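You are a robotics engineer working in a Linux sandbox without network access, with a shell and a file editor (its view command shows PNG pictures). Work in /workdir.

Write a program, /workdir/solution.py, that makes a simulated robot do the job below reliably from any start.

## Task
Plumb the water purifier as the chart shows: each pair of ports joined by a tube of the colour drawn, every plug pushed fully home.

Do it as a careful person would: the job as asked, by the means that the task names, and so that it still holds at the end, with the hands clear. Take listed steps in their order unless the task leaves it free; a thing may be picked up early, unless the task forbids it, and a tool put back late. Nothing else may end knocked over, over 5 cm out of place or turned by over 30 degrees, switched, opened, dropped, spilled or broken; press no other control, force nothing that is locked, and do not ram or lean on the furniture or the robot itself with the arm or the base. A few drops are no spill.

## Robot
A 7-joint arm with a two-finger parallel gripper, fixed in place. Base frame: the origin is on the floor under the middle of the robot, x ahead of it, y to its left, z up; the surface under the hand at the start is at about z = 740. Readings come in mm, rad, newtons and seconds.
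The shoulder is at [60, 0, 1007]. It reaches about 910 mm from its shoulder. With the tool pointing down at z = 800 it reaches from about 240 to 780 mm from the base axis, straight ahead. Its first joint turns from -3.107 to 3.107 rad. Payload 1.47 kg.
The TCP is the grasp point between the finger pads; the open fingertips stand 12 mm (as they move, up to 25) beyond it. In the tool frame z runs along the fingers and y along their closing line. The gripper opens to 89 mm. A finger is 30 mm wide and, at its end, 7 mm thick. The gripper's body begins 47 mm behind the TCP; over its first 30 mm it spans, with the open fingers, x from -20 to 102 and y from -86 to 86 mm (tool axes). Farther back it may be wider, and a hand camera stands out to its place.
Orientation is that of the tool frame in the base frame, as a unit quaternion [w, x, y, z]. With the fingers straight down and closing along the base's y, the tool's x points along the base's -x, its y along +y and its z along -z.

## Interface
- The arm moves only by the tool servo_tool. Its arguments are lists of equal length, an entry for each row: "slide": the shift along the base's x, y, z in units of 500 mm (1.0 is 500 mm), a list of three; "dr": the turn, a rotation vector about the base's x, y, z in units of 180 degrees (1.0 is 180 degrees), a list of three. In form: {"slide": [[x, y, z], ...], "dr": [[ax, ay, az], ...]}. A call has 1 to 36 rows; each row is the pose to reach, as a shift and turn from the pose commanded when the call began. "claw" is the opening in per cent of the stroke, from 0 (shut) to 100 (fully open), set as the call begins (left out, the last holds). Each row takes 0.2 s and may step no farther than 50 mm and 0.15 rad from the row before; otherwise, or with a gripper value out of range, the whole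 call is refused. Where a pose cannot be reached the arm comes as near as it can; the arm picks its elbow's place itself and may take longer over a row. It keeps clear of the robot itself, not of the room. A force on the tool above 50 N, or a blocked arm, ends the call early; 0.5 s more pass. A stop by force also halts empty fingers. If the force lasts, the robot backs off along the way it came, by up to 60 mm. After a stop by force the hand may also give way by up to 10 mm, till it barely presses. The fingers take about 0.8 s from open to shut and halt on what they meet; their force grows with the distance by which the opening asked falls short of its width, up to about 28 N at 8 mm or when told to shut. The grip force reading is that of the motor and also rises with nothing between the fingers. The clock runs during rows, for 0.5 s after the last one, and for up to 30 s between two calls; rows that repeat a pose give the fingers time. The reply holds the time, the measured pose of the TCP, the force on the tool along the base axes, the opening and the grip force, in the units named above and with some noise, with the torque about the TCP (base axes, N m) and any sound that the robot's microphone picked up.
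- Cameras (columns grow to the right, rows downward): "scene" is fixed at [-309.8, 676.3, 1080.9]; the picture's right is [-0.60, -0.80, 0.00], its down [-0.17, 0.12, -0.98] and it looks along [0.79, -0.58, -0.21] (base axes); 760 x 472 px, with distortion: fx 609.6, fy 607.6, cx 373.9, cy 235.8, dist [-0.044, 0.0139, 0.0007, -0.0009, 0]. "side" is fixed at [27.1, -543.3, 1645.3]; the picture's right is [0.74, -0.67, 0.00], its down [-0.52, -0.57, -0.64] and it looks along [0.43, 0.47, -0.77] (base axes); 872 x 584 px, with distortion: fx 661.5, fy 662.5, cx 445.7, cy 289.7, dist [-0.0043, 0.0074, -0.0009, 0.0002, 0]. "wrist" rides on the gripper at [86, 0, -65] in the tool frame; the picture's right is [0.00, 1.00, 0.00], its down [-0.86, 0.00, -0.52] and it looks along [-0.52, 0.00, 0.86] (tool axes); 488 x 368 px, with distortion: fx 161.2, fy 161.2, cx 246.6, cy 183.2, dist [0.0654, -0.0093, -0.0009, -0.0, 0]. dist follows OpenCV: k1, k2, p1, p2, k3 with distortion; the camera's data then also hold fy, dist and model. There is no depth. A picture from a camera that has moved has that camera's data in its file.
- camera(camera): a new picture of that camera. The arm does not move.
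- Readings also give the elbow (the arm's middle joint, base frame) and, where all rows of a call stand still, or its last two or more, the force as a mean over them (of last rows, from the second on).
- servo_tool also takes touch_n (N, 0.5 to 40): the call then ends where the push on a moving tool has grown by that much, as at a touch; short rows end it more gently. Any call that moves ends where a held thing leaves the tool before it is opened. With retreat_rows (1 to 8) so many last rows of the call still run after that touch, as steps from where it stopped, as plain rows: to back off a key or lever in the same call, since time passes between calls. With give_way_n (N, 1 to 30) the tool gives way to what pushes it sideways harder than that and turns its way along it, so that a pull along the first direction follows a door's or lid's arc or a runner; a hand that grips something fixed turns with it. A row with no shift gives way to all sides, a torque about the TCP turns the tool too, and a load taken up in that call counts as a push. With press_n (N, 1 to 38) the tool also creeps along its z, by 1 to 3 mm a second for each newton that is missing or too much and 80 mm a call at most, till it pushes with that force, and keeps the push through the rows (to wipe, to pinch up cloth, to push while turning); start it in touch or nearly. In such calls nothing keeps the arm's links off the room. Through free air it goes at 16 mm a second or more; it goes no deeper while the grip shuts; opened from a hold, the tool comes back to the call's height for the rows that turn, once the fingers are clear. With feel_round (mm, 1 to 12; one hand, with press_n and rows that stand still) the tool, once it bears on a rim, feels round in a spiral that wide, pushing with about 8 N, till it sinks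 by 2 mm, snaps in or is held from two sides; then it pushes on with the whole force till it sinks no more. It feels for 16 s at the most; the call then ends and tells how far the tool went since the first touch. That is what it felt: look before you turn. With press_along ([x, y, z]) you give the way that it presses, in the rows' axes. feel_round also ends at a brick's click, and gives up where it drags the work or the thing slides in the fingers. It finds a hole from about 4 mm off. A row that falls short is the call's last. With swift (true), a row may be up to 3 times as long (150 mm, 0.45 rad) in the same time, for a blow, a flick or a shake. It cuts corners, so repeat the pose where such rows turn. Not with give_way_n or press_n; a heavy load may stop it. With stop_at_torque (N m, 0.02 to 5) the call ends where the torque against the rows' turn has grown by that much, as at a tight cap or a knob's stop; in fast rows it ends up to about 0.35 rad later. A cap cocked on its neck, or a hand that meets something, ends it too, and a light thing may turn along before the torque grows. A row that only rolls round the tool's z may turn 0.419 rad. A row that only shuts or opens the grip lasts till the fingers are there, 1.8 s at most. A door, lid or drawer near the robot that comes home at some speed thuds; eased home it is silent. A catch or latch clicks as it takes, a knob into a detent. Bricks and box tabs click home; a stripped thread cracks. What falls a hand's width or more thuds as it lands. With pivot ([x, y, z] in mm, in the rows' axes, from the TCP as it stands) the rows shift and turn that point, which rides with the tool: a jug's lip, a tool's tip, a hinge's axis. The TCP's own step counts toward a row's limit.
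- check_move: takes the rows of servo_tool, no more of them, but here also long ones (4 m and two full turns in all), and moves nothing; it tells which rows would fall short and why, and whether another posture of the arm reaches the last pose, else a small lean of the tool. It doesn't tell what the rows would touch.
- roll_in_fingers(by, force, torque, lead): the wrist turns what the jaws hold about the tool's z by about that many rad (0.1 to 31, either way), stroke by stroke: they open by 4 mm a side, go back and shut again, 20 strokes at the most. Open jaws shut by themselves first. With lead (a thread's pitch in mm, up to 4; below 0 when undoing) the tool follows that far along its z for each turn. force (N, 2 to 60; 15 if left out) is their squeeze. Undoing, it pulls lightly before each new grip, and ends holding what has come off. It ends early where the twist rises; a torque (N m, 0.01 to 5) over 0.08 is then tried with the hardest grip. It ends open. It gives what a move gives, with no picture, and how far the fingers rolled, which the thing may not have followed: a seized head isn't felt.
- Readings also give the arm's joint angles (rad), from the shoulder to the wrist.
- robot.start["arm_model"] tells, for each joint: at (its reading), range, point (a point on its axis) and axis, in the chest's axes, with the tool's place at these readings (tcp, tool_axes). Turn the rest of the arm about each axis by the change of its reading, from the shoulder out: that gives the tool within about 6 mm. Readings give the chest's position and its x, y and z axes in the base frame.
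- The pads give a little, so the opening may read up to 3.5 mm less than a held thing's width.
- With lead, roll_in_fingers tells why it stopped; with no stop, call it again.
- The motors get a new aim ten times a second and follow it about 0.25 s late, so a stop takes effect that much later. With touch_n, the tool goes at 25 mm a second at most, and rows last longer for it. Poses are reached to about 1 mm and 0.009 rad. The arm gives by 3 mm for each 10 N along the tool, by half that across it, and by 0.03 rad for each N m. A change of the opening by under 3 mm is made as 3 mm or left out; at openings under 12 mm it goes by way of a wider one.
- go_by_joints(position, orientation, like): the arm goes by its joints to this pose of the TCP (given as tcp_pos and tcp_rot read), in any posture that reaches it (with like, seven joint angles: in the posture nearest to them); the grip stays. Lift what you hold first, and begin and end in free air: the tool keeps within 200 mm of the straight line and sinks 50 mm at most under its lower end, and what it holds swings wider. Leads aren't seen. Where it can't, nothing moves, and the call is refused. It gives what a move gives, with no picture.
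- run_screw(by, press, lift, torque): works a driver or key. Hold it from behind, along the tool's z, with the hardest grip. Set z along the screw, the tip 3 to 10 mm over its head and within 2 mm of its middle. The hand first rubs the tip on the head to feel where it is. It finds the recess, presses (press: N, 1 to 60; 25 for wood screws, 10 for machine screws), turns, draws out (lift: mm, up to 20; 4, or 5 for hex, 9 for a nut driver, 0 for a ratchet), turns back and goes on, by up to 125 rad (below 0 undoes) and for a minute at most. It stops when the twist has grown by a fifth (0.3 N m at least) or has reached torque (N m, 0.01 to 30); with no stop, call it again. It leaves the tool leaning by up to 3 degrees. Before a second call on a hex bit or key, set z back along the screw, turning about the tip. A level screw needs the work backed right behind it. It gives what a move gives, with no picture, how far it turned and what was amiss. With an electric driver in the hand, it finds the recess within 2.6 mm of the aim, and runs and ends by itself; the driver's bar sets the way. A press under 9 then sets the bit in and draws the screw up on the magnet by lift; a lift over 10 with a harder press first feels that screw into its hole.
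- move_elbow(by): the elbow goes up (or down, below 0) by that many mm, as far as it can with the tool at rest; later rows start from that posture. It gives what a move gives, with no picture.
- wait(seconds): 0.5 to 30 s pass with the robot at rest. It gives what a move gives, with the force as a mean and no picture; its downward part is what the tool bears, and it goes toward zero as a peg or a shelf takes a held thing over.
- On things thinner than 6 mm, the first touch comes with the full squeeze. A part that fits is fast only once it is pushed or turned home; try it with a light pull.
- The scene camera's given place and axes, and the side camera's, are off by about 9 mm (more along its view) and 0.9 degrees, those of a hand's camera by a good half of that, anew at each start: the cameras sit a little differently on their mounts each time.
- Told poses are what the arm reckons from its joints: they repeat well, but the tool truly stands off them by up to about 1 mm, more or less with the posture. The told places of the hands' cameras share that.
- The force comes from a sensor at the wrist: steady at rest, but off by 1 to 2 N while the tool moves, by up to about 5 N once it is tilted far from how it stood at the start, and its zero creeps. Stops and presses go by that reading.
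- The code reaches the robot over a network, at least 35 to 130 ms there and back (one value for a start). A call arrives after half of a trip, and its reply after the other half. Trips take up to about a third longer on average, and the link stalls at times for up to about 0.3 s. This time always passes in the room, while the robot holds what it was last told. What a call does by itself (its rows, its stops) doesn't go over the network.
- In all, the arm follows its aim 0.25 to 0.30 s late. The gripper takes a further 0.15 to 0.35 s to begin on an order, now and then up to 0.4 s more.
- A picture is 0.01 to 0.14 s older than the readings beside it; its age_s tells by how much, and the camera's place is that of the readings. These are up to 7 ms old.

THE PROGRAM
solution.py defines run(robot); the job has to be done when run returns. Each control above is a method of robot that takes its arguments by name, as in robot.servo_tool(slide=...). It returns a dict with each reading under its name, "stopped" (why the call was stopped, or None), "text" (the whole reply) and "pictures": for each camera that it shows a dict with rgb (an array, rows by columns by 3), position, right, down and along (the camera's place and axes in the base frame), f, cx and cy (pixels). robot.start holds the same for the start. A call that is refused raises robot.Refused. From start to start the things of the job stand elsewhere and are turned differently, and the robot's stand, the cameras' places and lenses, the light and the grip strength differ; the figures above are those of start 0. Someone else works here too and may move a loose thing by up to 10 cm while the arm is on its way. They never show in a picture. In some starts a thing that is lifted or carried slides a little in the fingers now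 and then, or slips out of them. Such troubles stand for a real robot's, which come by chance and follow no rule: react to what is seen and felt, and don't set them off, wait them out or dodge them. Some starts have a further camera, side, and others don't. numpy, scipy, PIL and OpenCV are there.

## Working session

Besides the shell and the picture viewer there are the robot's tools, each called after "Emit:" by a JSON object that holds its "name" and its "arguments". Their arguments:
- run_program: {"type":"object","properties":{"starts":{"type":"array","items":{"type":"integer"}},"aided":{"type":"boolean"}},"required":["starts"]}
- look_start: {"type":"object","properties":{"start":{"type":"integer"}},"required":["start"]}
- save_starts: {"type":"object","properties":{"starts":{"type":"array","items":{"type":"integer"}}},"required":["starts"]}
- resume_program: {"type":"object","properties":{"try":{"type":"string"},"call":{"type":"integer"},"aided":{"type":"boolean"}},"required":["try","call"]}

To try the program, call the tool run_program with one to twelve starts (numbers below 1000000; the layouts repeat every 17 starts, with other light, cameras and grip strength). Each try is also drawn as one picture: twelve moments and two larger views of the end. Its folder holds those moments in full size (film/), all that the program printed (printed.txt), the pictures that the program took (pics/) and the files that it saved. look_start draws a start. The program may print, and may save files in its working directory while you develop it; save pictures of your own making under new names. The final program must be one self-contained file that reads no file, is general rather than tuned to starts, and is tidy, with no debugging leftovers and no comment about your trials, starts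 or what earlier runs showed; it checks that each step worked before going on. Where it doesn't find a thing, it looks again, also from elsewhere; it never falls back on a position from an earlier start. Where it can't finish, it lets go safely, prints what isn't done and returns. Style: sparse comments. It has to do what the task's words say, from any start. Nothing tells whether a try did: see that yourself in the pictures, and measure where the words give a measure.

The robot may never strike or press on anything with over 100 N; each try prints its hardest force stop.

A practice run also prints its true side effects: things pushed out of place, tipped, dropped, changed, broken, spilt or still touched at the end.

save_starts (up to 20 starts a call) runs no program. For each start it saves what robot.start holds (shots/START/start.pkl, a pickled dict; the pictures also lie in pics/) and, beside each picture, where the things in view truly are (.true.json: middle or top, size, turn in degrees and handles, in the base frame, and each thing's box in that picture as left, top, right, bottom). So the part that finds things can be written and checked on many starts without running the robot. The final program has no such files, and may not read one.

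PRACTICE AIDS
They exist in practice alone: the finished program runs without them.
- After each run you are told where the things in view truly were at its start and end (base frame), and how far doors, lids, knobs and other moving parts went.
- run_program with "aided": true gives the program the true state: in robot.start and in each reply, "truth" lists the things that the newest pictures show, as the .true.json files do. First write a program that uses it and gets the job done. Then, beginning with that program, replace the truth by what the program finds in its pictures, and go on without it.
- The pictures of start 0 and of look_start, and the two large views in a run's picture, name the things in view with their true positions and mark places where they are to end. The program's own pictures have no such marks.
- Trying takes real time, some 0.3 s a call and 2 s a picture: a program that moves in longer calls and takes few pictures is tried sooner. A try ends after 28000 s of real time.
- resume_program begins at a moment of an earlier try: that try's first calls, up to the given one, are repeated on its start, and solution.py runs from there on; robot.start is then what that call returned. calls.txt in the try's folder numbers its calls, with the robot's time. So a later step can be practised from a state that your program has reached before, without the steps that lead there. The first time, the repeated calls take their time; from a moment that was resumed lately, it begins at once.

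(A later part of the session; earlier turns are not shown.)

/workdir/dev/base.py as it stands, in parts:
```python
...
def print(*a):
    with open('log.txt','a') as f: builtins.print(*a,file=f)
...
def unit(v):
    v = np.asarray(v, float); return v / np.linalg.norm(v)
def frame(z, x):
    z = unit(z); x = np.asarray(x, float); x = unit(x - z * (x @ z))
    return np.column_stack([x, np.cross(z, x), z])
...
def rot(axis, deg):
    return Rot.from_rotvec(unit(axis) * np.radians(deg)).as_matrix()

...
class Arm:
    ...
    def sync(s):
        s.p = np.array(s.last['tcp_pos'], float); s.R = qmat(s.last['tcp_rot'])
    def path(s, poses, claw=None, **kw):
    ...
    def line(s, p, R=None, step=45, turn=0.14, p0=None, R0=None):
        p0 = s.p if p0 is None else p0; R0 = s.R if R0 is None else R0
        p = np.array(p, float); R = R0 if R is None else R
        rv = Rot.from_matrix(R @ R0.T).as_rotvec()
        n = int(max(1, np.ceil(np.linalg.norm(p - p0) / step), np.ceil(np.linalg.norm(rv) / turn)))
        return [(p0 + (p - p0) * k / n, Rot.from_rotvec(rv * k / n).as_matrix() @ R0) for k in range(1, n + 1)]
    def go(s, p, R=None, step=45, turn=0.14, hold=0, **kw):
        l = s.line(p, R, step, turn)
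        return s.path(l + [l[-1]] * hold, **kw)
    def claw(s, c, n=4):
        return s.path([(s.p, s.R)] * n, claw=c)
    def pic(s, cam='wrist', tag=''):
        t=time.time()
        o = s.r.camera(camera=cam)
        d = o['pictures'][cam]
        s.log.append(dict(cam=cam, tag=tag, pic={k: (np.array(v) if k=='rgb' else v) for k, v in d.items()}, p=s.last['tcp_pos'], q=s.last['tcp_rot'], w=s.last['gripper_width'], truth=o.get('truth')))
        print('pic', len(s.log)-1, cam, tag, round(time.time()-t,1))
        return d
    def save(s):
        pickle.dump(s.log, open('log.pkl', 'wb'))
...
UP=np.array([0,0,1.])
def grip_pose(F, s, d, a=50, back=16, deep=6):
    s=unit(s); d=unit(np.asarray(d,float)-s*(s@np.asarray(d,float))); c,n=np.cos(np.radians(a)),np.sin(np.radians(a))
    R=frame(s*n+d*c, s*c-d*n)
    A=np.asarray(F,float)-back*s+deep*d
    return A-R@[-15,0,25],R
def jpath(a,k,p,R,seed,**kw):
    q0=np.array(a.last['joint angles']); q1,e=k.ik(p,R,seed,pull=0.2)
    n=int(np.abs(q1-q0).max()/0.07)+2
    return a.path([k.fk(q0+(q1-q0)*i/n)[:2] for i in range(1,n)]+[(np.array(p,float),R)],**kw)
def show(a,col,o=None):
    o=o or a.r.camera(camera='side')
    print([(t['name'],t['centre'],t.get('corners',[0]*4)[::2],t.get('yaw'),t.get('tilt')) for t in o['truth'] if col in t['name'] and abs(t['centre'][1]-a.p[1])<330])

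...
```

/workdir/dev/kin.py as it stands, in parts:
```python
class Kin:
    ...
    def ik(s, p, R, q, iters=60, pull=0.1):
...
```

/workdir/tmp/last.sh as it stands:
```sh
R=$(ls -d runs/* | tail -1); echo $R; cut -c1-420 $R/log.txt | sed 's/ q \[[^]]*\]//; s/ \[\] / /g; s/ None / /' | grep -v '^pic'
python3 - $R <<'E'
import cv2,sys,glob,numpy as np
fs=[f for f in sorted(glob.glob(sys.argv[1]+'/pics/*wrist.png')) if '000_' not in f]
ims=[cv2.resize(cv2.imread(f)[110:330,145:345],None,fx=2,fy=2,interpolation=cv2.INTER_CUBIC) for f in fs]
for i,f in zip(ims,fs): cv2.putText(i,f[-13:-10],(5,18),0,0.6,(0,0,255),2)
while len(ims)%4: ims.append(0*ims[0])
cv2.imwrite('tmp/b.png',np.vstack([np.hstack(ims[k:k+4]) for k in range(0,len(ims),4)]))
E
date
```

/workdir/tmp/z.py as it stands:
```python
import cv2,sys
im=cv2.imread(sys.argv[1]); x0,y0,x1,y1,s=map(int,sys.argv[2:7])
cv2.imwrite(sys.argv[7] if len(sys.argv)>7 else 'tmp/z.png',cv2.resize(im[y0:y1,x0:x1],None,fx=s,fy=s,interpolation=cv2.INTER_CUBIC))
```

Emit:
{"name": "resume_program", "arguments": {"try": "runs/008_start0", "call": 35, "aided": true}}

```text
start 0: the program ran to its end; ended at 78 s after 30 calls; force stops 0; side effects: none; picture: runs/010_start0/film.png
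truly, at the start (base frame, mm): red tube middle [455.0, 270.0, 745.0]; red tube plug middle [331.0, 270.0, 747.0], turned -90.0 degrees; red tube plug middle [579.0, 270.0, 747.0], turned -90.0 degrees; white tube middle [443.0, -273.0, 749.0]; white tube plug middle [320.0, -291.0, 747.0], turned 99.0 degrees; white tube plug middle [564.0, -245.0, 747.0], turned 85.0 degrees; white tube middle [524.0, 342.0, 745.0]; white tube plug middle [401.0, 321.0, 747.0], turned -81.0 degrees; white tube plug middle [647.0, 364.0, 747.0], turned -80.0 degrees; white tube middle [409.0, 348.0, 747.0]; white tube plug middle [288.0, 317.0, 747.0], turned -76.0 degrees; white tube plug middle [529.0, 381.0, 747.0], turned -74.0 degrees; blue tube middle [449.0, -329.0, 745.0]; blue tube plug middle [324.0, -334.0, 747.0], turned -88.0 degrees; blue tube plug middle [573.0, -325.0, 747.0], turned -88.0 degrees; blue tube middle [478.0, 371.0, 746.0]
truly, at the end (base frame, mm): red tube middle [455.0, 270.0, 745.0]; red tube plug middle [331.0, 270.0, 747.0], turned -90.0 degrees; red tube plug middle [579.0, 270.0, 747.0], turned -90.0 degrees; white tube middle [443.0, -273.0, 749.0]; white tube plug middle [320.0, -291.0, 747.0], turned 99.0 degrees; white tube plug middle [564.0, -245.0, 747.0], turned 85.0 degrees; white tube middle [524.0, 342.0, 745.0]; white tube plug middle [401.0, 321.0, 747.0], turned -81.0 degrees; white tube plug middle [647.0, 364.0, 747.0], turned -80.0 degrees; white tube middle [409.0, 348.0, 747.0]; white tube plug middle [288.0, 317.0, 747.0], turned -76.0 degrees; white tube plug middle [529.0, 381.0, 747.0], turned -74.0 degrees; blue tube middle [428.0, -167.0, 886.0]; blue tube plug middle [474.0, -110.0, 816.0], turned 179.0 degrees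; blue tube plug middle [353.0, -254.0, 876.0], turned 123.0 degrees; blue tube middle [478.0, 371.0, 746.0]
```

```bash
cd /workdir; bash tmp/last.sh
```

```text
runs/010_start0
move 3 t 50.6 err [ 0.5 -0.5  1.2] 0.29 F [0.8, -2.2, 2.6] [-0.13, -0.09, 0.05] w 13.6 28.1 3.7
[('blue tube', [426.0, -162.0, 888.0], [[475.0, -111.0, 835.0], [354.0, -230.0, 886.0]], None, None), ('blue tube plug', [475.0, -110.0, 817.0], [0, 0], 179.0, 2), ('blue tube plug', [342.0, -242.0, 880.0], [0, 0], 115.0, 70)]
move 4 t 52.7 err [-0.2  0.1 -0.1] 0.4 F [-0.3, -0.2, -0.1] [-0.01, -0.03, 0.03] w 35.5 0.0 3.4
[('blue tube', [425.0, -162.0, 887.0], [[475.0, -110.0, 835.0], [353.0, -230.0, 885.0]], None, None), ('blue tube plug', [474.0, -110.0, 817.0], [0, 0], 179.0, 1), ('blue tube plug', [341.0, -242.0, 879.0], [0, 0], 115.0, 70)]
move 4 t 54.5 err [0.5 0.2 0.4] 0.2 F [-0.3, -0.3, 0.0] [0.02, -0.05, 0.0] w 35.5 0.1 1.8
move 4 t 56.3 err [0.5 0.  0.3] 0.2 F [-0.3, -0.2, -0.4] [0.0, -0.03, 0.0] w 11.5 0.1 5.7
[('blue tube', [425.0, -162.0, 888.0], [[474.0, -110.0, 835.0], [354.0, -229.0, 887.0]], None, None), ('blue tube plug', [474.0, -110.0, 817.0], [0, 0], 179.0, 1), ('blue tube plug', [341.0, -242.0, 881.0], [0, 0], 115.0, 70)]
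move 3 t 57.7 err [0.1 0.7 0.8] 0.2 F [-0.3, -0.1, -0.1] [0.01, -0.04, 0.0] w 11.5 0.1 3.7
move 3 t 59.0 err [0.  0.6 0.8] 0.2 F [-0.2, -0.3, 0.0] [0.03, -0.03, -0.01] w 11.5 0.1 2.4
move 3 t 60.2 err [0.1 0.6 0.9] 0.2 F [-0.4, -0.2, -0.1] [0.01, -0.07, -0.01] w 11.5 0.1 2.4
move 3 t 61.4 err [0.4 0.6 2.7] 0.27 F [-1.2, -0.3, 3.2] [0.0, 0.0, -0.02] w 12.0 0.2 3.3
move 3 t 62.6 err [1.1 0.7 4.5] 0.38 F [-2.8, 0.1, 7.2] [-0.04, 0.05, -0.04] w 12.0 1.3 3.7
move 3 t 63.8 err [1.2 0.7 6.4] 0.48 F [-3.1, 0.9, 10.6] [-0.09, 0.04, -0.04] w 12.0 0.6 3.1
move 3 t 65.0 err [1.6 0.7 8.7] 0.54 F [-5.0, 1.5, 14.7] [-0.13, 0.14, -0.08] w 12.5 1.9 3.5
move 3 t 66.2 err [ 1.9  0.7 10.6] 0.63 F [-6.4, 1.8, 18.7] [-0.16, 0.21, -0.09] w 12.8 2.6 2.9
move 3 t 67.4 err [ 2.6  1.  12.5] 0.73 F [-7.4, 2.5, 22.2] [-0.23, 0.28, -0.11] w 12.8 3.6 4.8
move 3 t 68.6 err [ 2.8  1.2 14.4] 0.84 F [-7.6, 2.9, 25.5] [-0.28, 0.29, -0.11] w 12.8 2.8 3.9
move 3 t 69.9 err [ 3.   1.2 16.4] 0.89 F [-9.2, 2.4, 29.5] [-0.28, 0.38, -0.14] w 13.1 3.7 4.3
move 3 t 71.1 err [ 3.4  1.2 18.2] 1.04 F [-10.4, 4.2, 33.3] [-0.35, 0.41, -0.15] w 13.1 4.1 4.8
move 3 t 72.3 err [ 3.7  1.2 20.1] 1.16 F [-11.8, 4.2, 37.3] [-0.37, 0.47, -0.17] w 13.6 5.1 4.3
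move 3 t 73.5 err [ 3.9  1.2 22. ] 1.26 F [-12.2, 3.5, 40.8] [-0.43, 0.52, -0.18] w 13.6 5.1 4.6
[('blue tube', [441.0, -171.0, 889.0], [[477.0, -110.0, 835.0], [384.0, -251.0, 890.0]], None, None), ('blue tube plug', [476.0, -110.0, 816.0], [0, 0], 178.0, 4), ('blue tube plug', [374.0, -266.0, 884.0], [0, 0], 134.0, 72)]
move 1 t 74.6 err [0.  0.7 0.6] 0.27 F [-0.4, -0.1, -0.7] [-0.02, -0.06, 0.0] w 11.5 0.1 3.5
move 4 t 76.6 err [0.  0.8 0.5] 0.2 F [-0.4, 0.0, -0.2] [-0.02, -0.05, 0.0] w 35.5 0.0 7.4
move 4 t 78.0 err [-0.1 -0.4  0.3] 0.26 F [-0.6, 0.1, -0.4] [-0.04, -0.04, 0.04] w 35.5 0.2 5.8
[('blue tube', [428.0, -167.0, 886.0], [[474.0, -110.0, 835.0], [364.0, -241.0, 882.0]], None, None), ('blue tube plug', [474.0, -110.0, 816.0], [0, 0], 179.0, 2), ('blue tube plug', [353.0, -255.0, 876.0], [0, 0], 123.0, 69)]
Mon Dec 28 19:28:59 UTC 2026
```

View /workdir/tmp/b.png

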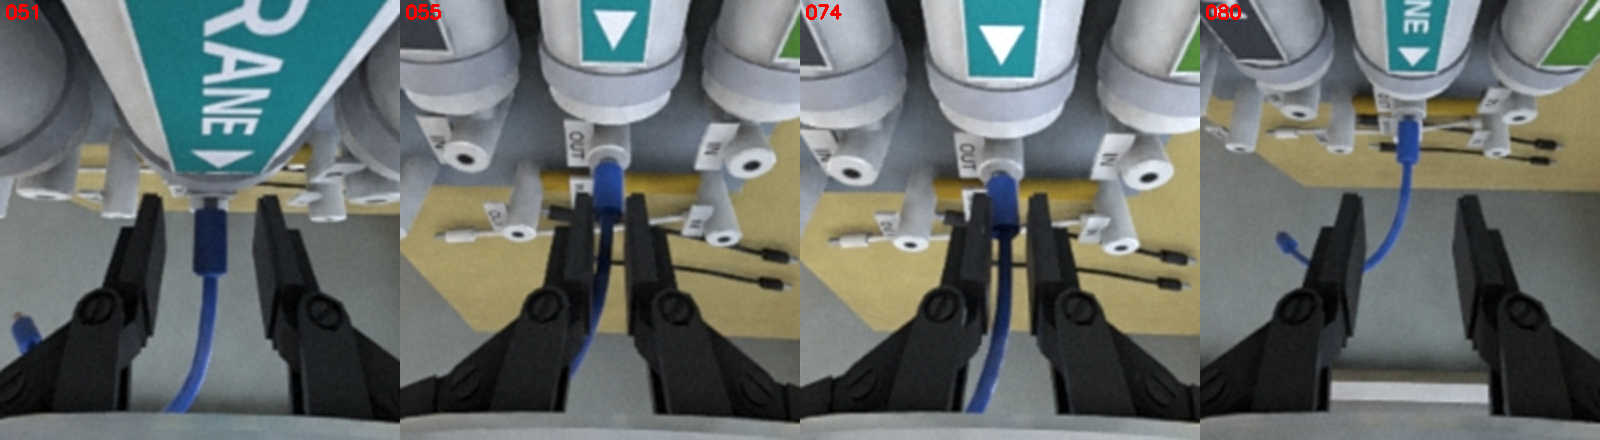

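```bash
cd /workdir; python3 tmp/z.py runs/010_start0/film.png 0 600 1280 1000 1
```

```text
(no output)
```

View /workdir/tmp/z.png

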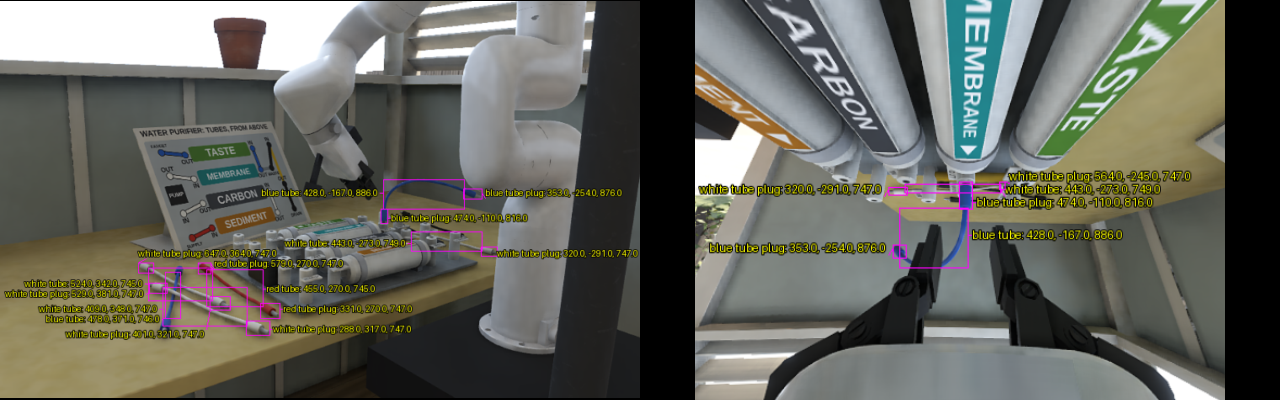

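```bash
cd /workdir
grep -n . runs/010_start0/calls.txt | sed -n '36,46p'
cat >> dev/base.py <<'E'
def free_plug(a,col,A):
    T=a.r.camera(camera='side')['truth']; best=None
    for t in T:
        if t['name']==col+' tube' and t['top_z']>830:
            ends=[np.array(t['corners'][0]),np.array(t['corners'][2]),np.array(t['corners'][1])]
            e=max(ends,key=lambda v:np.linalg.norm(v[:2]-A[:2]))
    c=min([np.array(t['centre']) for t in T if t['name']==col+' tube plug'],key=lambda v:np.linalg.norm(v-e))
    print('free',c,e)
    return c,unit(c-e)
E
cat > dev/e3.py <<'E'
def run(robot):
    a = Arm(robot); k=Kin(robot.start)
    A=np.array([474.5,-110,806.9]); B=np.array([544.5,-111,806.9])
    a.claw(40)
    S=np.array([474.3,-110,837.])
    R2=rot([1,0,0],-12)@frame([0,0,-1],[0,1,0])
    p2=S+[0,0,3]-R2@[-3,0,25]
    a.go(p2,R2); a.claw(0); show(a,'blue')
    for i in range(14):
        f=a.last['force']
        a.go(a.p+[0.25*f[0],0.25*f[1],-3 if f[2]<35 else -1.5],hold=2)
        if a.last['force'][2]>46 or a.last['stopped']: break
    a.pic(); show(a,'blue')
    a.go(p2); a.claw(40); a.go(p2+[0,60,60]); a.go(a.p+[0,0,100])
    c,s=free_plug(a,'blue',A)
    p,R=grip_pose(c+5.5*s,s,-UP,50,15,9)
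    q=k.ik(p+[0,0,70],R,[-.7,0,0,2,0,1.4,1.5])[0]
    jpath(a,k,p+[0,0,70],R,q,claw=50); a.pic()
    c,s=free_plug(a,'blue',A)
    p,R=grip_pose(c+5.5*s,s,-UP,50,15,9)
    a.go(p,R); a.pic(); a.claw(0); a.pic(); show(a,'blue')
    a.save()
E
cat dev/base.py dev/kin.py dev/e3.py > solution.py
```

```text
36:36 50.6 s servo_tool
37:37 50.7 s camera
38:38 52.7 s servo_tool
39:39 52.8 s camera
40:40 53.1 s camera
41:41 54.5 s servo_tool
42:42 56.3 s servo_tool
43:43 56.4 s camera
44:44 56.5 s camera
45:45 57.7 s servo_tool
46:46 59.0 s servo_tool
```

Emit:
{"name": "resume_program", "arguments": {"try": "runs/010_start0", "call": 36, "aided": true}}

```text
start 0: the program ran to its end; ended at 88 s after 29 calls; force stops 1, the hardest at 50 N; side effects: purifier plug taste in is still touched; picture: runs/011_start0/film.png
truly, at the start (base frame, mm): red tube middle [455.0, 270.0, 745.0]; red tube plug middle [331.0, 270.0, 747.0], turned -90.0 degrees; red tube plug middle [579.0, 270.0, 747.0], turned -90.0 degrees; white tube middle [443.0, -273.0, 749.0]; white tube plug middle [320.0, -291.0, 747.0], turned 99.0 degrees; white tube plug middle [564.0, -245.0, 747.0], turned 85.0 degrees; white tube middle [524.0, 342.0, 745.0]; white tube plug middle [401.0, 321.0, 747.0], turned -81.0 degrees; white tube plug middle [647.0, 364.0, 747.0], turned -80.0 degrees; white tube middle [409.0, 348.0, 747.0]; white tube plug middle [288.0, 317.0, 747.0], turned -76.0 degrees; white tube plug middle [529.0, 381.0, 747.0], turned -74.0 degrees; blue tube middle [449.0, -329.0, 745.0]; blue tube plug middle [324.0, -334.0, 747.0], turned -88.0 degrees; blue tube plug middle [573.0, -325.0, 747.0], turned -88.0 degrees; blue tube middle [478.0, 371.0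, 746.0]
truly, at the end (base frame, mm): red tube middle [455.0, 270.0, 745.0]; red tube plug middle [331.0, 270.0, 747.0], turned -90.0 degrees; red tube plug middle [579.0, 270.0, 747.0], turned -90.0 degrees; white tube middle [443.0, -273.0, 749.0]; white tube plug middle [320.0, -291.0, 747.0], turned 99.0 degrees; white tube plug middle [564.0, -245.0, 747.0], turned 85.0 degrees; white tube middle [524.0, 342.0, 745.0]; white tube plug middle [401.0, 321.0, 747.0], turned -81.0 degrees; white tube plug middle [647.0, 364.0, 747.0], turned -80.0 degrees; white tube middle [409.0, 348.0, 747.0]; white tube plug middle [288.0, 317.0, 747.0], turned -76.0 degrees; white tube plug middle [529.0, 381.0, 747.0], turned -74.0 degrees; blue tube middle [423.0, -160.0, 879.0]; blue tube plug middle [475.0, -110.0, 812.0], turned 179.0 degrees; blue tube plug middle [339.0, -236.0, 861.0], turned 107.0 degrees; blue tube middle [478.0, 371.0, 746.0]
```

```bash
cd /workdir; bash tmp/last.sh
```

```text
runs/011_start0
move 4 t 52.6 err [-0.7  0.6 -1. ] 0.0 F [-0.3, -0.1, -0.2] [-0.01, -0.02, 0.02] w 35.5 0.0 3.7
move 4 t 54.0 err [ 0.1  0.5 -0.4] 0.22 F [-0.2, -0.1, -0.1] [0.0, -0.04, -0.01] w 35.5 0.1 1.7
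move 4 t 56.0 err [ 0.   0.4 -0.6] 0.16 F [0.0, -0.3, -0.3] [0.01, -0.01, -0.02] w 5.1 28.0 6.4
[('blue tube', [472.0, -180.0, 891.0], [[474.0, -110.0, 835.0], [470.0, -278.0, 895.0]], None, None), ('blue tube plug', [475.0, -110.0, 817.0], [0, 0], 179.0, 1), ('blue tube plug', [470.0, -295.0, 889.0], [0, 0], 178.0, 72)]
move 3 t 57.4 err [0.5 0.1 1.3] 0.15 F [-0.9, -0.1, 3.8] [-0.04, -0.02, -0.02] w 5.1 28.3 4.1
move 3 t 58.6 err [1.1 0.5 3.7] 0.29 F [-1.6, -0.5, 7.5] [-0.04, -0.01, -0.01] w 5.1 28.0 4.6
move 3 t 59.8 err [1.6 0.5 6.3] 0.5 F [-2.0, 0.2, 11.9] [-0.09, 0.02, -0.02] w 5.1 27.5 4.0
move 3 t 61.0 err [2.8 0.7 9.1] 0.61 F [-3.7, 1.0, 17.3] [-0.1, 0.09, -0.03] w 5.1 27.7 5.5
move 3 t 62.3 err [ 3.9  0.6 12. ] 0.7 F [-4.9, 1.1, 22.7] [-0.13, 0.14, -0.04] w 5.1 27.3 4.3
move 3 t 63.5 err [ 5.   0.5 14.6] 1.07 F [-3.9, 0.6, 26.6] [-0.15, 0.11, -0.03] w 5.1 26.9 4.4
move 3 t 64.7 err [ 6.3  0.4 17.4] 1.21 F [-4.5, 1.5, 30.1] [-0.16, 0.14, -0.04] w 5.1 27.9 4.8
move 3 t 65.9 err [ 6.9  0.1 19.5] 1.29 F [-5.6, 1.3, 34.9] [-0.2, 0.18, -0.05] w 5.1 26.8 4.5
move 3 t 66.9 err [ 6.8  0.9 20.2] 1.27 F [-1.2, -0.5, 3.3] [-0.09, 0.02, -0.02] ['heard: snap', 'stops so far: 1, the hardest at 50 N'] w 5.1 27.8 stopped in row 2: the force on the tool passed its limit at 50 N (the readings are from after the stop); the commanded pose is now the measured one 4.5
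[('blue tube', [459.0, -175.0, 889.0], [[475.0, -109.0, 829.0], [434.0, -270.0, 899.0]], None, None), ('blue tube plug', [475.0, -110.0, 812.0], [0, 0], 179.0, 0), ('blue tube plug', [429.0, -287.0, 895.0], [0, 0], 161.0, 76)]
move 1 t 67.9 err [-0.4  1.  -5. ] 0.36 F [0.4, 1.5, -0.1] [0.11, -0.07, 0.01] ['stops so far: 1, the hardest at 50 N'] w 5.1 28.1 3.3
move 4 t 70.0 err [ 0.3  0.5 -2. ] 0.36 F [-0.3, -0.2, 0.0] [0.02, -0.04, -0.01] ['stops so far: 1, the hardest at 50 N'] w 35.2 0.1 7.4
move 2 t 71.0 err [ 0.2  0.1 -2.2] 0.26 F [-0.4, -0.2, -0.6] [0.0, -0.05, 0.0] ['stops so far: 1, the hardest at 50 N'] w 35.2 0.0 2.8
move 3 t 72.2 err [ 0.2  0.1 -2. ] 0.36 F [-0.6, -0.2, -0.6] [-0.01, -0.09, 0.01] ['stops so far: 1, the hardest at 50 N'] w 35.2 0.1 4.1
free [ 394. -279.  876.] [ 402. -264.  882.]
move 33 t 79.5 err [ 0.3 -0.2 -2.1] 0.44 F [-0.4, -0.3, 0.2] [0.04, -0.06, 0.0] ['stops so far: 1, the hardest at 50 N'] w 44.0 0.0 20.6
move 18 t 83.8 err [ 0.4 -0.1 -1.7] 0.27 F [-0.3, 0.0, 0.0] [-0.02, -0.04, 0.0] ['stops so far: 1, the hardest at 50 N'] w 44.0 0.0 11.7
free [ 338. -237.  875.] [ 351. -225.  881.]
move 3 t 85.2 err [ 0.4  0.  -2. ] 0.27 F [-0.6, -0.3, 0.1] [0.03, -0.07, -0.01] ['stops so far: 1, the hardest at 50 N'] w 44.0 0.1 3.8
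move 4 t 87.3 err [ 0.4 -0.1 -1.8] 0.24 F [-0.4, -0.1, -0.4] [-0.03, -0.02, 0.0] ['stops so far: 1, the hardest at 50 N'] w 12.8 28.0 5.3
[('blue tube', [423.0, -160.0, 879.0], [[475.0, -110.0, 830.0], [352.0, -225.0, 869.0]], None, None), ('blue tube plug', [339.0, -236.0, 861.0], [0, 0], 107.0, 64)]
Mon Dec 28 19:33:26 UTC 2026
```

View /workdir/tmp/b.png

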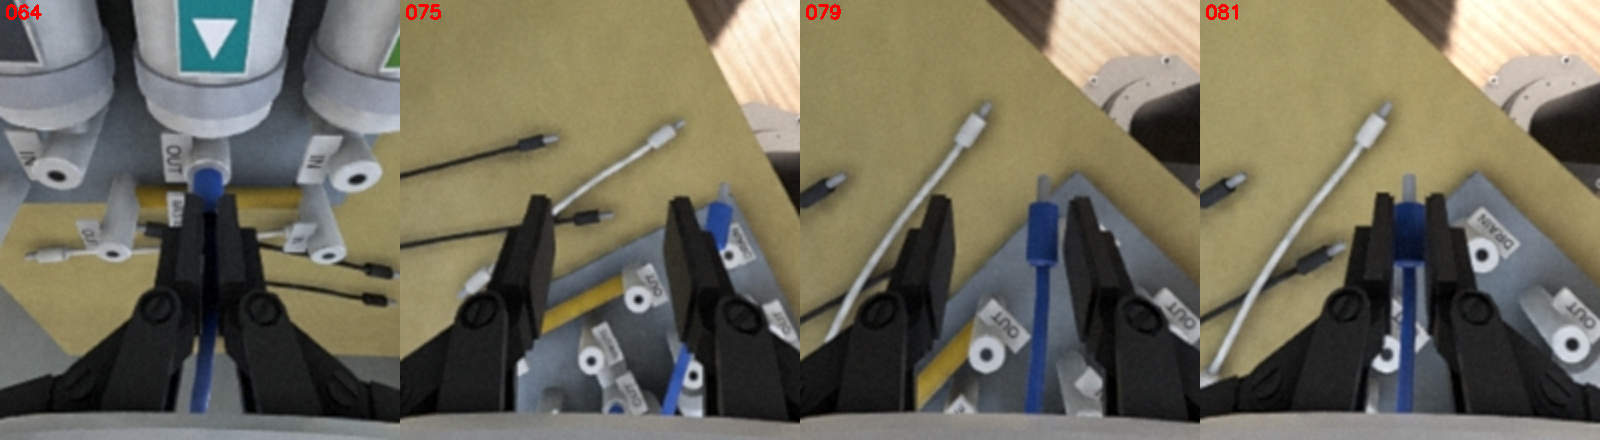

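```bash
cd /workdir
grep -n . runs/011_start0/calls.txt | tail -14 | tr '\n' ';'
cat >> dev/base.py <<'E'
def carry_arch(a,A,B,s0,c0,R0,F_t,hB,n=22):
    # plug swings round A and over into the port
    r0=c0-A; psi0=np.arctan2(r0[1],r0[0]); rB=B-A; dpsi=(np.arctan2(rB[1],rB[0])-psi0+np.pi)%(2*np.pi)-np.pi
    p1,R1=grip_pose(B+[0,0,25],-UP,hB,50,15,9)
    ax=unit(np.cross(s0,-UP)); pitch=np.degrees(np.arccos(-s0[2]))
    Rv=rot(ax,pitch)@R0; yaw=Rot.from_matrix(R1@Rv.T).as_rotvec(degrees=True)[2]
    yaw+=360*round((2*np.degrees(dpsi)-yaw)/360); print('dpsi',np.degrees(dpsi),'yaw',yaw)
    F0=c0+5.5*s0; rr=np.linalg.norm((F0-A)[:2]); out=[]
    n=int(max(n,(abs(yaw)+pitch)/6.5))
    for u in np.arange(1,n+1)/n:
        r=rr+(np.linalg.norm(rB[:2])-rr)*u; ps=psi0+dpsi*u
        F=np.array([A[0]+r*np.cos(ps),A[1]+r*np.sin(ps),F0[2]+(B[2]+60-F0[2])*u+50*np.sin(np.pi*u)])
        R=rot(UP,yaw*u)@rot(ax,pitch*u)@R0
        out.append((F-R@F_t,R))
    a.path(out); return p1,R1
E
cat > dev/e3.py <<'E'
def run(robot):
    a = Arm(robot); k=Kin(robot.start)
    A=np.array([474.5,-110,806.9]); B=np.array([544.5,-111,806.9])
    c,s=free_plug(a,'blue',A)
    p,R=grip_pose(c+5.5*s,s,-UP,50,15,9)
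    a.go(p+[0,0,35],R,claw=70)
    c,s=free_plug(a,'blue',A)
    p,R=grip_pose(c+5.5*s,s,-UP,50,15,9)
    a.go(p,R); a.claw(0,1); a.pic(); show(a,'blue')
    F_t=R.T@(c+5.5*s-p)
    p,R=carry_arch(a,A,B,s,c,R,F_t,[0,-1,0]); a.pic(); show(a,'blue')
    a.go(p,R,hold=2); a.pic(); show(a,'blue')
    a.go(p-[0,0,8]); 
    a.path([(a.p,a.R)]*8,press_n=20,press_along=[0,0,-1],give_way_n=2); a.sync(); show(a,'blue')
    a.pic()
    a.save()
E
cat dev/base.py dev/kin.py dev/e3.py > solution.py
```

```text
52:52 67.9 s servo_tool;53:53 70.0 s servo_tool;54:54 71.0 s servo_tool;55:55 72.2 s servo_tool;56:56 72.3 s camera;57:57 79.5 s servo_tool;58:58 83.8 s servo_tool;59:59 83.8 s camera;60:60 84.0 s camera;61:61 85.2 s servo_tool;62:62 85.3 s camera;63:63 87.3 s servo_tool;64:64 87.4 s camera;65:65 87.5 s camera;
```

Emit:
{"name": "resume_program", "arguments": {"try": "runs/011_start0", "call": 58, "aided": true}}

```text
start 0: the program ran to its end; ended at 103 s after 18 calls; force stops 1, the hardest at 50 N; side effects: purifier plug taste in is still touched; picture: runs/012_start0/film.png
truly, at the start (base frame, mm): red tube middle [455.0, 270.0, 745.0]; red tube plug middle [331.0, 270.0, 747.0], turned -90.0 degrees; red tube plug middle [579.0, 270.0, 747.0], turned -90.0 degrees; white tube middle [443.0, -273.0, 749.0]; white tube plug middle [320.0, -291.0, 747.0], turned 99.0 degrees; white tube plug middle [564.0, -245.0, 747.0], turned 85.0 degrees; white tube middle [524.0, 342.0, 745.0]; white tube plug middle [401.0, 321.0, 747.0], turned -81.0 degrees; white tube plug middle [647.0, 364.0, 747.0], turned -80.0 degrees; white tube middle [409.0, 348.0, 747.0]; white tube plug middle [288.0, 317.0, 747.0], turned -76.0 degrees; white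 tube plug middle [529.0, 381.0, 747.0], turned -74.0 degrees; blue tube middle [449.0, -329.0, 745.0]; blue tube plug middle [324.0, -334.0, 747.0], turned -88.0 degrees; blue tube plug middle [573.0, -325.0, 747.0], turned -88.0 degrees; blue tube middle [478.0, 371.0, 746.0]
truly, at the end (base frame, mm): red tube middle [455.0, 270.0, 745.0]; red tube plug middle [331.0, 270.0, 747.0], turned -90.0 degrees; red tube plug middle [579.0, 270.0, 747.0], turned -90.0 degrees; white tube middle [443.0, -273.0, 749.0]; white tube plug middle [320.0, -291.0, 747.0], turned 99.0 degrees; white tube plug middle [564.0, -245.0, 747.0], turned 85.0 degrees; white tube middle [524.0, 342.0, 745.0]; white tube plug middle [401.0, 321.0, 747.0], turned -81.0 degrees; white tube plug middle [647.0, 364.0, 747.0], turned -80.0 degrees; white tube middle [409.0, 348.0, 747.0]; white tube plug middle [288.0, 317.0, 747.0], turned -76.0 degrees; white tube plug middle [529.0, 381.0, 747.0], turned -74.0 degrees; blue tube middle [507.0, -118.0, 881.0]; blue tube plug middle [474.0, -110.0, 812.0], turned 180.0 degrees; blue tube plug middle [545.0, -111.0, 817.0], turned -50.0 degrees; blue tube middle [478.0, 371.0, 746.0]
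```

```bash
cd /workdir; sed -i "s/| grep -v '^pic'/| sed \"s\/'stops so far[^']*'\/\/\" | grep -v '^pic'/" tmp/last.sh; bash tmp/last.sh;  R=$(ls -d runs/* | tail -1); python3 tmp/z.py $(ls $R/pics/*side.png | tail -1) 380 170 640 400 3
```

```text
runs/012_start0
free [ 338. -238.  875.] [ 351. -226.  881.]
move 3 t 85.1 err [ 0.7 -0.2  0. ] 0.22 F [0.2, -0.7, -0.1] [0.05, 0.03, -0.05] [] w 62.1 0.1 3.9
free [ 335. -233.  875.] [ 348. -222.  882.]
move 1 t 86.0 err [ 0.3 -0.2  0.1] 0.46 F [0.3, -0.2, 0.3] [0.01, 0.02, -0.03] [] w 62.1 0.0 2.5
move 1 t 87.6 err [0.1 0.3 0.4] 0.24 F [-0.5, -0.3, 0.0] [0.02, -0.06, -0.02] [] w 14.1 28.0 4.8
[('blue tube', [424.0, -159.0, 883.0], [[475.0, -110.0, 830.0], [349.0, -222.0, 882.0]], None, None), ('blue tube plug', [335.0, -233.0, 875.0], [0, 0], 108.0, 70)]
dpsi 137.7782616159399 yaw 229.76364169072616
move 26 t 93.7 err [ 0.8 -0.3  0.4] 0.15 F [-0.3, -0.5, -0.3] [0.05, -0.08, -0.07] [] w 14.1 28.0 23.5
move 19 t 98.1 err [ 0.5 -0.4 -0.1] 0.25 F [0.0, -0.1, 0.1] [0.0, -0.04, 0.03] [] w 14.1 27.7 17.9
[('blue tube', [497.0, -116.0, 904.0], [[471.0, -112.0, 874.0], [544.0, -113.0, 906.0]], None, None), ('blue tube plug', [475.0, -110.0, 812.0], [0, 0], 179.0, 0), ('blue tube plug', [545.0, -111.0, 873.0], [0, 0], -50.0, 3)]
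move 3 t 99.5 err [ 0.6 -0.1 -0.3] 0.3 F [0.2, -0.3, 0.0] [0.0, -0.02, 0.02] [] w 14.1 28.1 4.9
[('blue tube', [503.0, -118.0, 890.0], [[473.0, -110.0, 852.0], [543.0, -116.0, 891.0]], None, None), ('blue tube plug', [475.0, -110.0, 812.0], [0, 0], 179.0, 0), ('blue tube plug', [545.0, -111.0, 837.0], [0, 0], -50.0, 3)]
move 1 t 100.6 err [1.  0.3 0.1] 0.24 F [0.2, -0.4, 0.1] [0.02, 0.0, 0.03] [] w 14.1 27.7 3.4
move 8 t 102.8 err [  0.4  -0.1 -13.4] 1.95 F [-3.2, 0.0, 18.3] [-0.33, 0.11, -0.03] [] w 14.1 27.7 9.7
[('blue tube', [507.0, -118.0, 881.0], [[474.0, -110.0, 845.0], [540.0, -119.0, 884.0]], None, None), ('blue tube plug', [474.0, -110.0, 812.0], [0, 0], 180.0, 1), ('blue tube plug', [545.0, -111.0, 817.0], [0, 0], -50.0, 1)]
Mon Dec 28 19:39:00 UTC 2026
```

View /workdir/tmp/b.png

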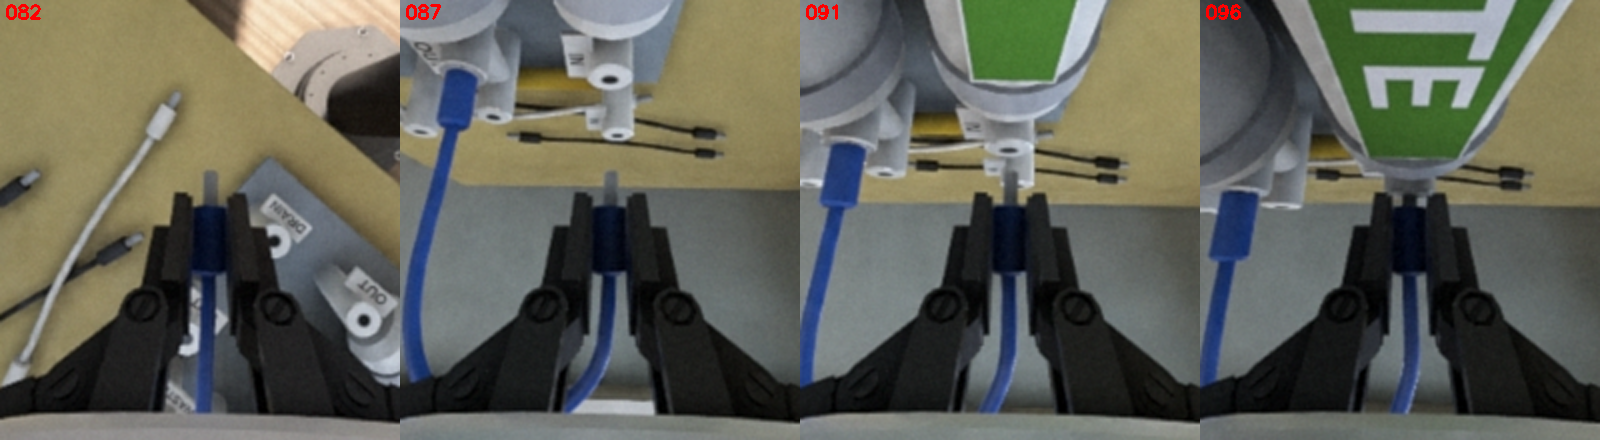

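View /workdir/tmp/z.png

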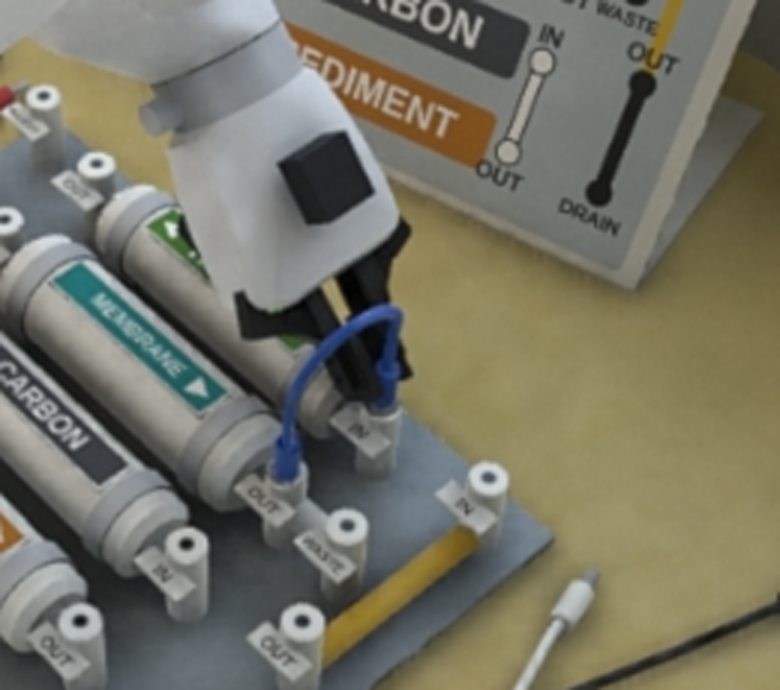

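```bash
cd /workdir
tail -4 runs/012_start0/calls.txt | tr '\n' ';'
cat > dev/e3.py <<'E'
def run(robot):
    a = Arm(robot); k=Kin(robot.start)
    A=np.array([474.5,-110,806.9]); B=np.array([544.5,-111,806.9])
    a.go(a.p+[0,0,8]); a.sync()
    R2=rot([1,0,0],-20)@frame([0,0,-1],[0,1,0])
    p2=B+[0,0,30.5+4]-R2@[-3,0,25]
    a.path([(a.p,a.R)]*3+a.line(p2,R2),claw=28); a.sync(); a.go(p2,R2,claw=0); a.pic(); show(a,'blue')
    a.path([(a.p,a.R)]*6,press_n=30,press_along=[0,0,-1],give_way_n=1); print(a.last['tcp_pos'],p2); show(a,'blue')
    a.path([(a.p,a.R)]*10,press_n=38,press_along=[0,0,-1],give_way_n=1); print(a.last['tcp_pos']); show(a,'blue')
    a.pic()
    a.path([(a.p,a.R)]*6,press_n=3,press_along=[0,0,-1],give_way_n=1); print(a.last['tcp_pos']); show(a,'blue')
    a.sync(); a.claw(30); a.pic()
    a.save()
E
cat dev/base.py dev/kin.py dev/e3.py > solution.py
```

```text
73 100.6 s servo_tool;74 102.8 s servo_tool;75 102.9 s camera;76 103.0 s camera;
```

Emit:
{"name": "resume_program", "arguments": {"try": "runs/012_start0", "call": 74, "aided": true}}

```text
start 0: the program ran to its end; ended at 115 s after 14 calls; force stops 1, the hardest at 50 N; side effects: none; picture: runs/013_start0/film.png
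truly, at the start (base frame, mm): red tube middle [455.0, 270.0, 745.0]; red tube plug middle [331.0, 270.0, 747.0], turned -90.0 degrees; red tube plug middle [579.0, 270.0, 747.0], turned -90.0 degrees; white tube middle [443.0, -273.0, 749.0]; white tube plug middle [320.0, -291.0, 747.0], turned 99.0 degrees; white tube plug middle [564.0, -245.0, 747.0], turned 85.0 degrees; white tube middle [524.0, 342.0, 745.0]; white tube plug middle [401.0, 321.0, 747.0], turned -81.0 degrees; white tube plug middle [647.0, 364.0, 747.0], turned -80.0 degrees; white tube middle [409.0, 348.0, 747.0]; white tube plug middle [288.0, 317.0, 747.0], turned -76.0 degrees; white tube plug middle [529.0, 381.0, 747.0], turned -74.0 degrees; blue tube middle [449.0, -329.0, 745.0]; blue tube plug middle [324.0, -334.0, 747.0], turned -88.0 degrees; blue tube plug middle [573.0, -325.0, 747.0], turned -88.0 degrees; blue tube middle [478.0, 371.0, 746.0]
truly, at the end (base frame, mm): red tube middle [455.0, 270.0, 745.0]; red tube plug middle [331.0, 270.0, 747.0], turned -90.0 degrees; red tube plug middle [579.0, 270.0, 747.0], turned -90.0 degrees; white tube middle [443.0, -273.0, 749.0]; white tube plug middle [320.0, -291.0, 747.0], turned 99.0 degrees; white tube plug middle [564.0, -245.0, 747.0], turned 85.0 degrees; white tube middle [524.0, 342.0, 745.0]; white tube plug middle [401.0, 321.0, 747.0], turned -81.0 degrees; white tube plug middle [647.0, 364.0, 747.0], turned -80.0 degrees; white tube middle [409.0, 348.0, 747.0]; white tube plug middle [288.0, 317.0, 747.0], turned -76.0 degrees; white tube plug middle [529.0, 381.0, 747.0], turned -74.0 degrees; blue tube middle [509.0, -117.0, 878.0]; blue tube plug middle [474.0, -110.0, 812.0], turned 180.0 degrees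; blue tube plug middle [545.0, -111.0, 812.0], turned -47.0 degrees; blue tube middle [478.0, 371.0, 746.0]
```

```bash
cd /workdir; bash tmp/last.sh | cut -c1-330
```

```text
runs/013_start0
move 1 t 103.6 err [-0.2 -0.3 -7.8] 0.76 F [3.4, -1.0, 2.8] [-0.16, -0.11, 0.08] [] w 14.1 27.5 2.1
move 6 t 106.4 err [-2.2  0.1 -1.8] 0.6 F [-0.1, -0.4, -0.2] [0.03, -0.01, -0.02] [] w 24.8 0.0 6.5
move 1 t 107.7 err [ 0.   0.7 -0.1] 0.32 F [-0.3, 1.1, -0.1] [0.03, -0.02, -0.01] [] w 4.8 28.0 4.5
[('blue tube', [507.0, -118.0, 881.0], [[474.0, -109.0, 837.0], [540.0, -120.0, 885.0]], None, None), ('blue tube plug', [474.0, -110.0, 812.0], [0, 0], 180.0, 1), ('blue tube plug', [545.0, -111.0, 817.0], [0, 0], -49.0, 2)]
move 6 t 109.7 err [ 3.3  1.7 -4.4] 2.16 F [-2.8, 0.0, 27.8] [-0.35, 0.05, -0.03] [] w 4.8 27.1 7.5
[547.8, -97.9, 859.5] [544.5        -99.63041855 863.86625509]
[('blue tube', [509.0, -117.0, 879.0], [[474.0, -109.0, 837.0], [543.0, -118.0, 881.0]], None, None), ('blue tube plug', [474.0, -110.0, 812.0], [0, 0], 180.0, 1), ('blue tube plug', [545.0, -111.0, 816.0], [0, 0], -51.0, 4)]
move 10 t 111.2 err [ 1.3  2.8 -6.8] 3.09 F [-1.8, 0.0, 4.7] [-0.13, -0.02, -0.01] ['heard: snap', ] w 4.8 27.8 stopped in row 4: the force on the tool passed its limit at 50 N (the readings are from after the stop); the commanded pose is now the measured one 6.5
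[545.8, -96.8, 857.1]
[('blue tube', [509.0, -116.0, 878.0], [[474.0, -109.0, 837.0], [540.0, -119.0, 885.0]], None, None), ('blue tube plug', [474.0, -110.0, 812.0], [0, 0], 180.0, 1), ('blue tube plug', [545.0, -111.0, 812.0], [0, 0], -47.0, 1)]
move 6 t 113.3 err [-0.7  0.1  0.2] 0.23 F [0.1, -0.1, 3.4] [-0.06, -0.01, 0.01] [] w 4.8 27.7 6.9
[545.1, -96.7, 857.3]
[('blue tube', [508.0, -116.0, 878.0], [[545.0, -111.0, 844.0], [477.0, -116.0, 888.0]], None, None), ('blue tube plug', [474.0, -110.0, 812.0], [0, 0], 180.0, 1), ('blue tube plug', [545.0, -111.0, 812.0], [0, 0], -47.0, 1)]
move 4 t 115.2 err [ 0.   0.6 -1.9] 0.47 F [-0.1, 0.1, -0.4] [-0.04, -0.01, -0.02] [] w 26.9 0.0 4.0
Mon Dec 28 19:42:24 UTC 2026
```

View /workdir/tmp/b.png

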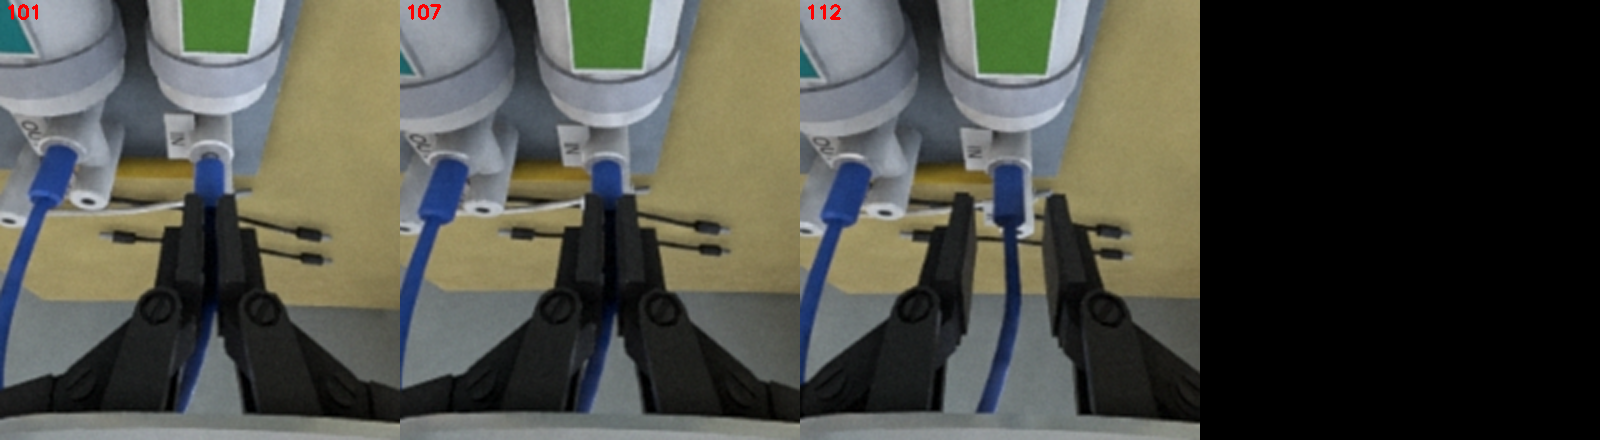

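```bash
cd /workdir
sed -n '66,74p' runs/012_start0/calls.txt | tr '\n' ';'
cat > dev/e3.py <<'E'
def run(robot):
    a = Arm(robot); k=Kin(robot.start)
    B=np.array([544.5,-111,806.9])
    for off,ax,an in [((0,0),[1,0,0],0),((2,0),[1,0,0],0),((3.2,0),[1,0,0],0),((0,-3),[1,0,0],0),((0,4.5),[1,0,0],0),((0,0),[1,0,0],10),((0,0),[0,1,0],18)]:
        s=rot(ax,an)@-UP
        p,R=grip_pose(B+[off[0],off[1],4]-15*s,s,[0,-1,0],50,15,9)
        a.go(p,R)
        o=a.path([(p-[0,0,2*i],R) for i in range(1,8)],touch_n=5); print('TEST',off,an,np.round(np.array(o['tcp_pos'])-p+[0,0,4],1))
        if off==(0,4.5):
            o=a.path([(a.p,a.R)]*6,press_n=18,press_along=[0,0,-1],feel_round=6);  print('FEEL',np.round(np.array(o['tcp_pos'])-p+[0,0,4],1),o['stopped'])
            a.path([(a.p,a.R)]*5,press_n=1,press_along=[0,0,-1]); a.sync()
        a.go(a.p+[0,0,16]); a.sync()
    show(a,'blue')
E
cat dev/base.py dev/kin.py dev/e3.py > solution.py
```

```text
66 93.7 s servo_tool;67 98.1 s servo_tool;68 98.2 s camera;69 98.3 s camera;70 99.5 s servo_tool;71 99.6 s camera;72 99.7 s camera;73 100.6 s servo_tool;74 102.8 s servo_tool;
```

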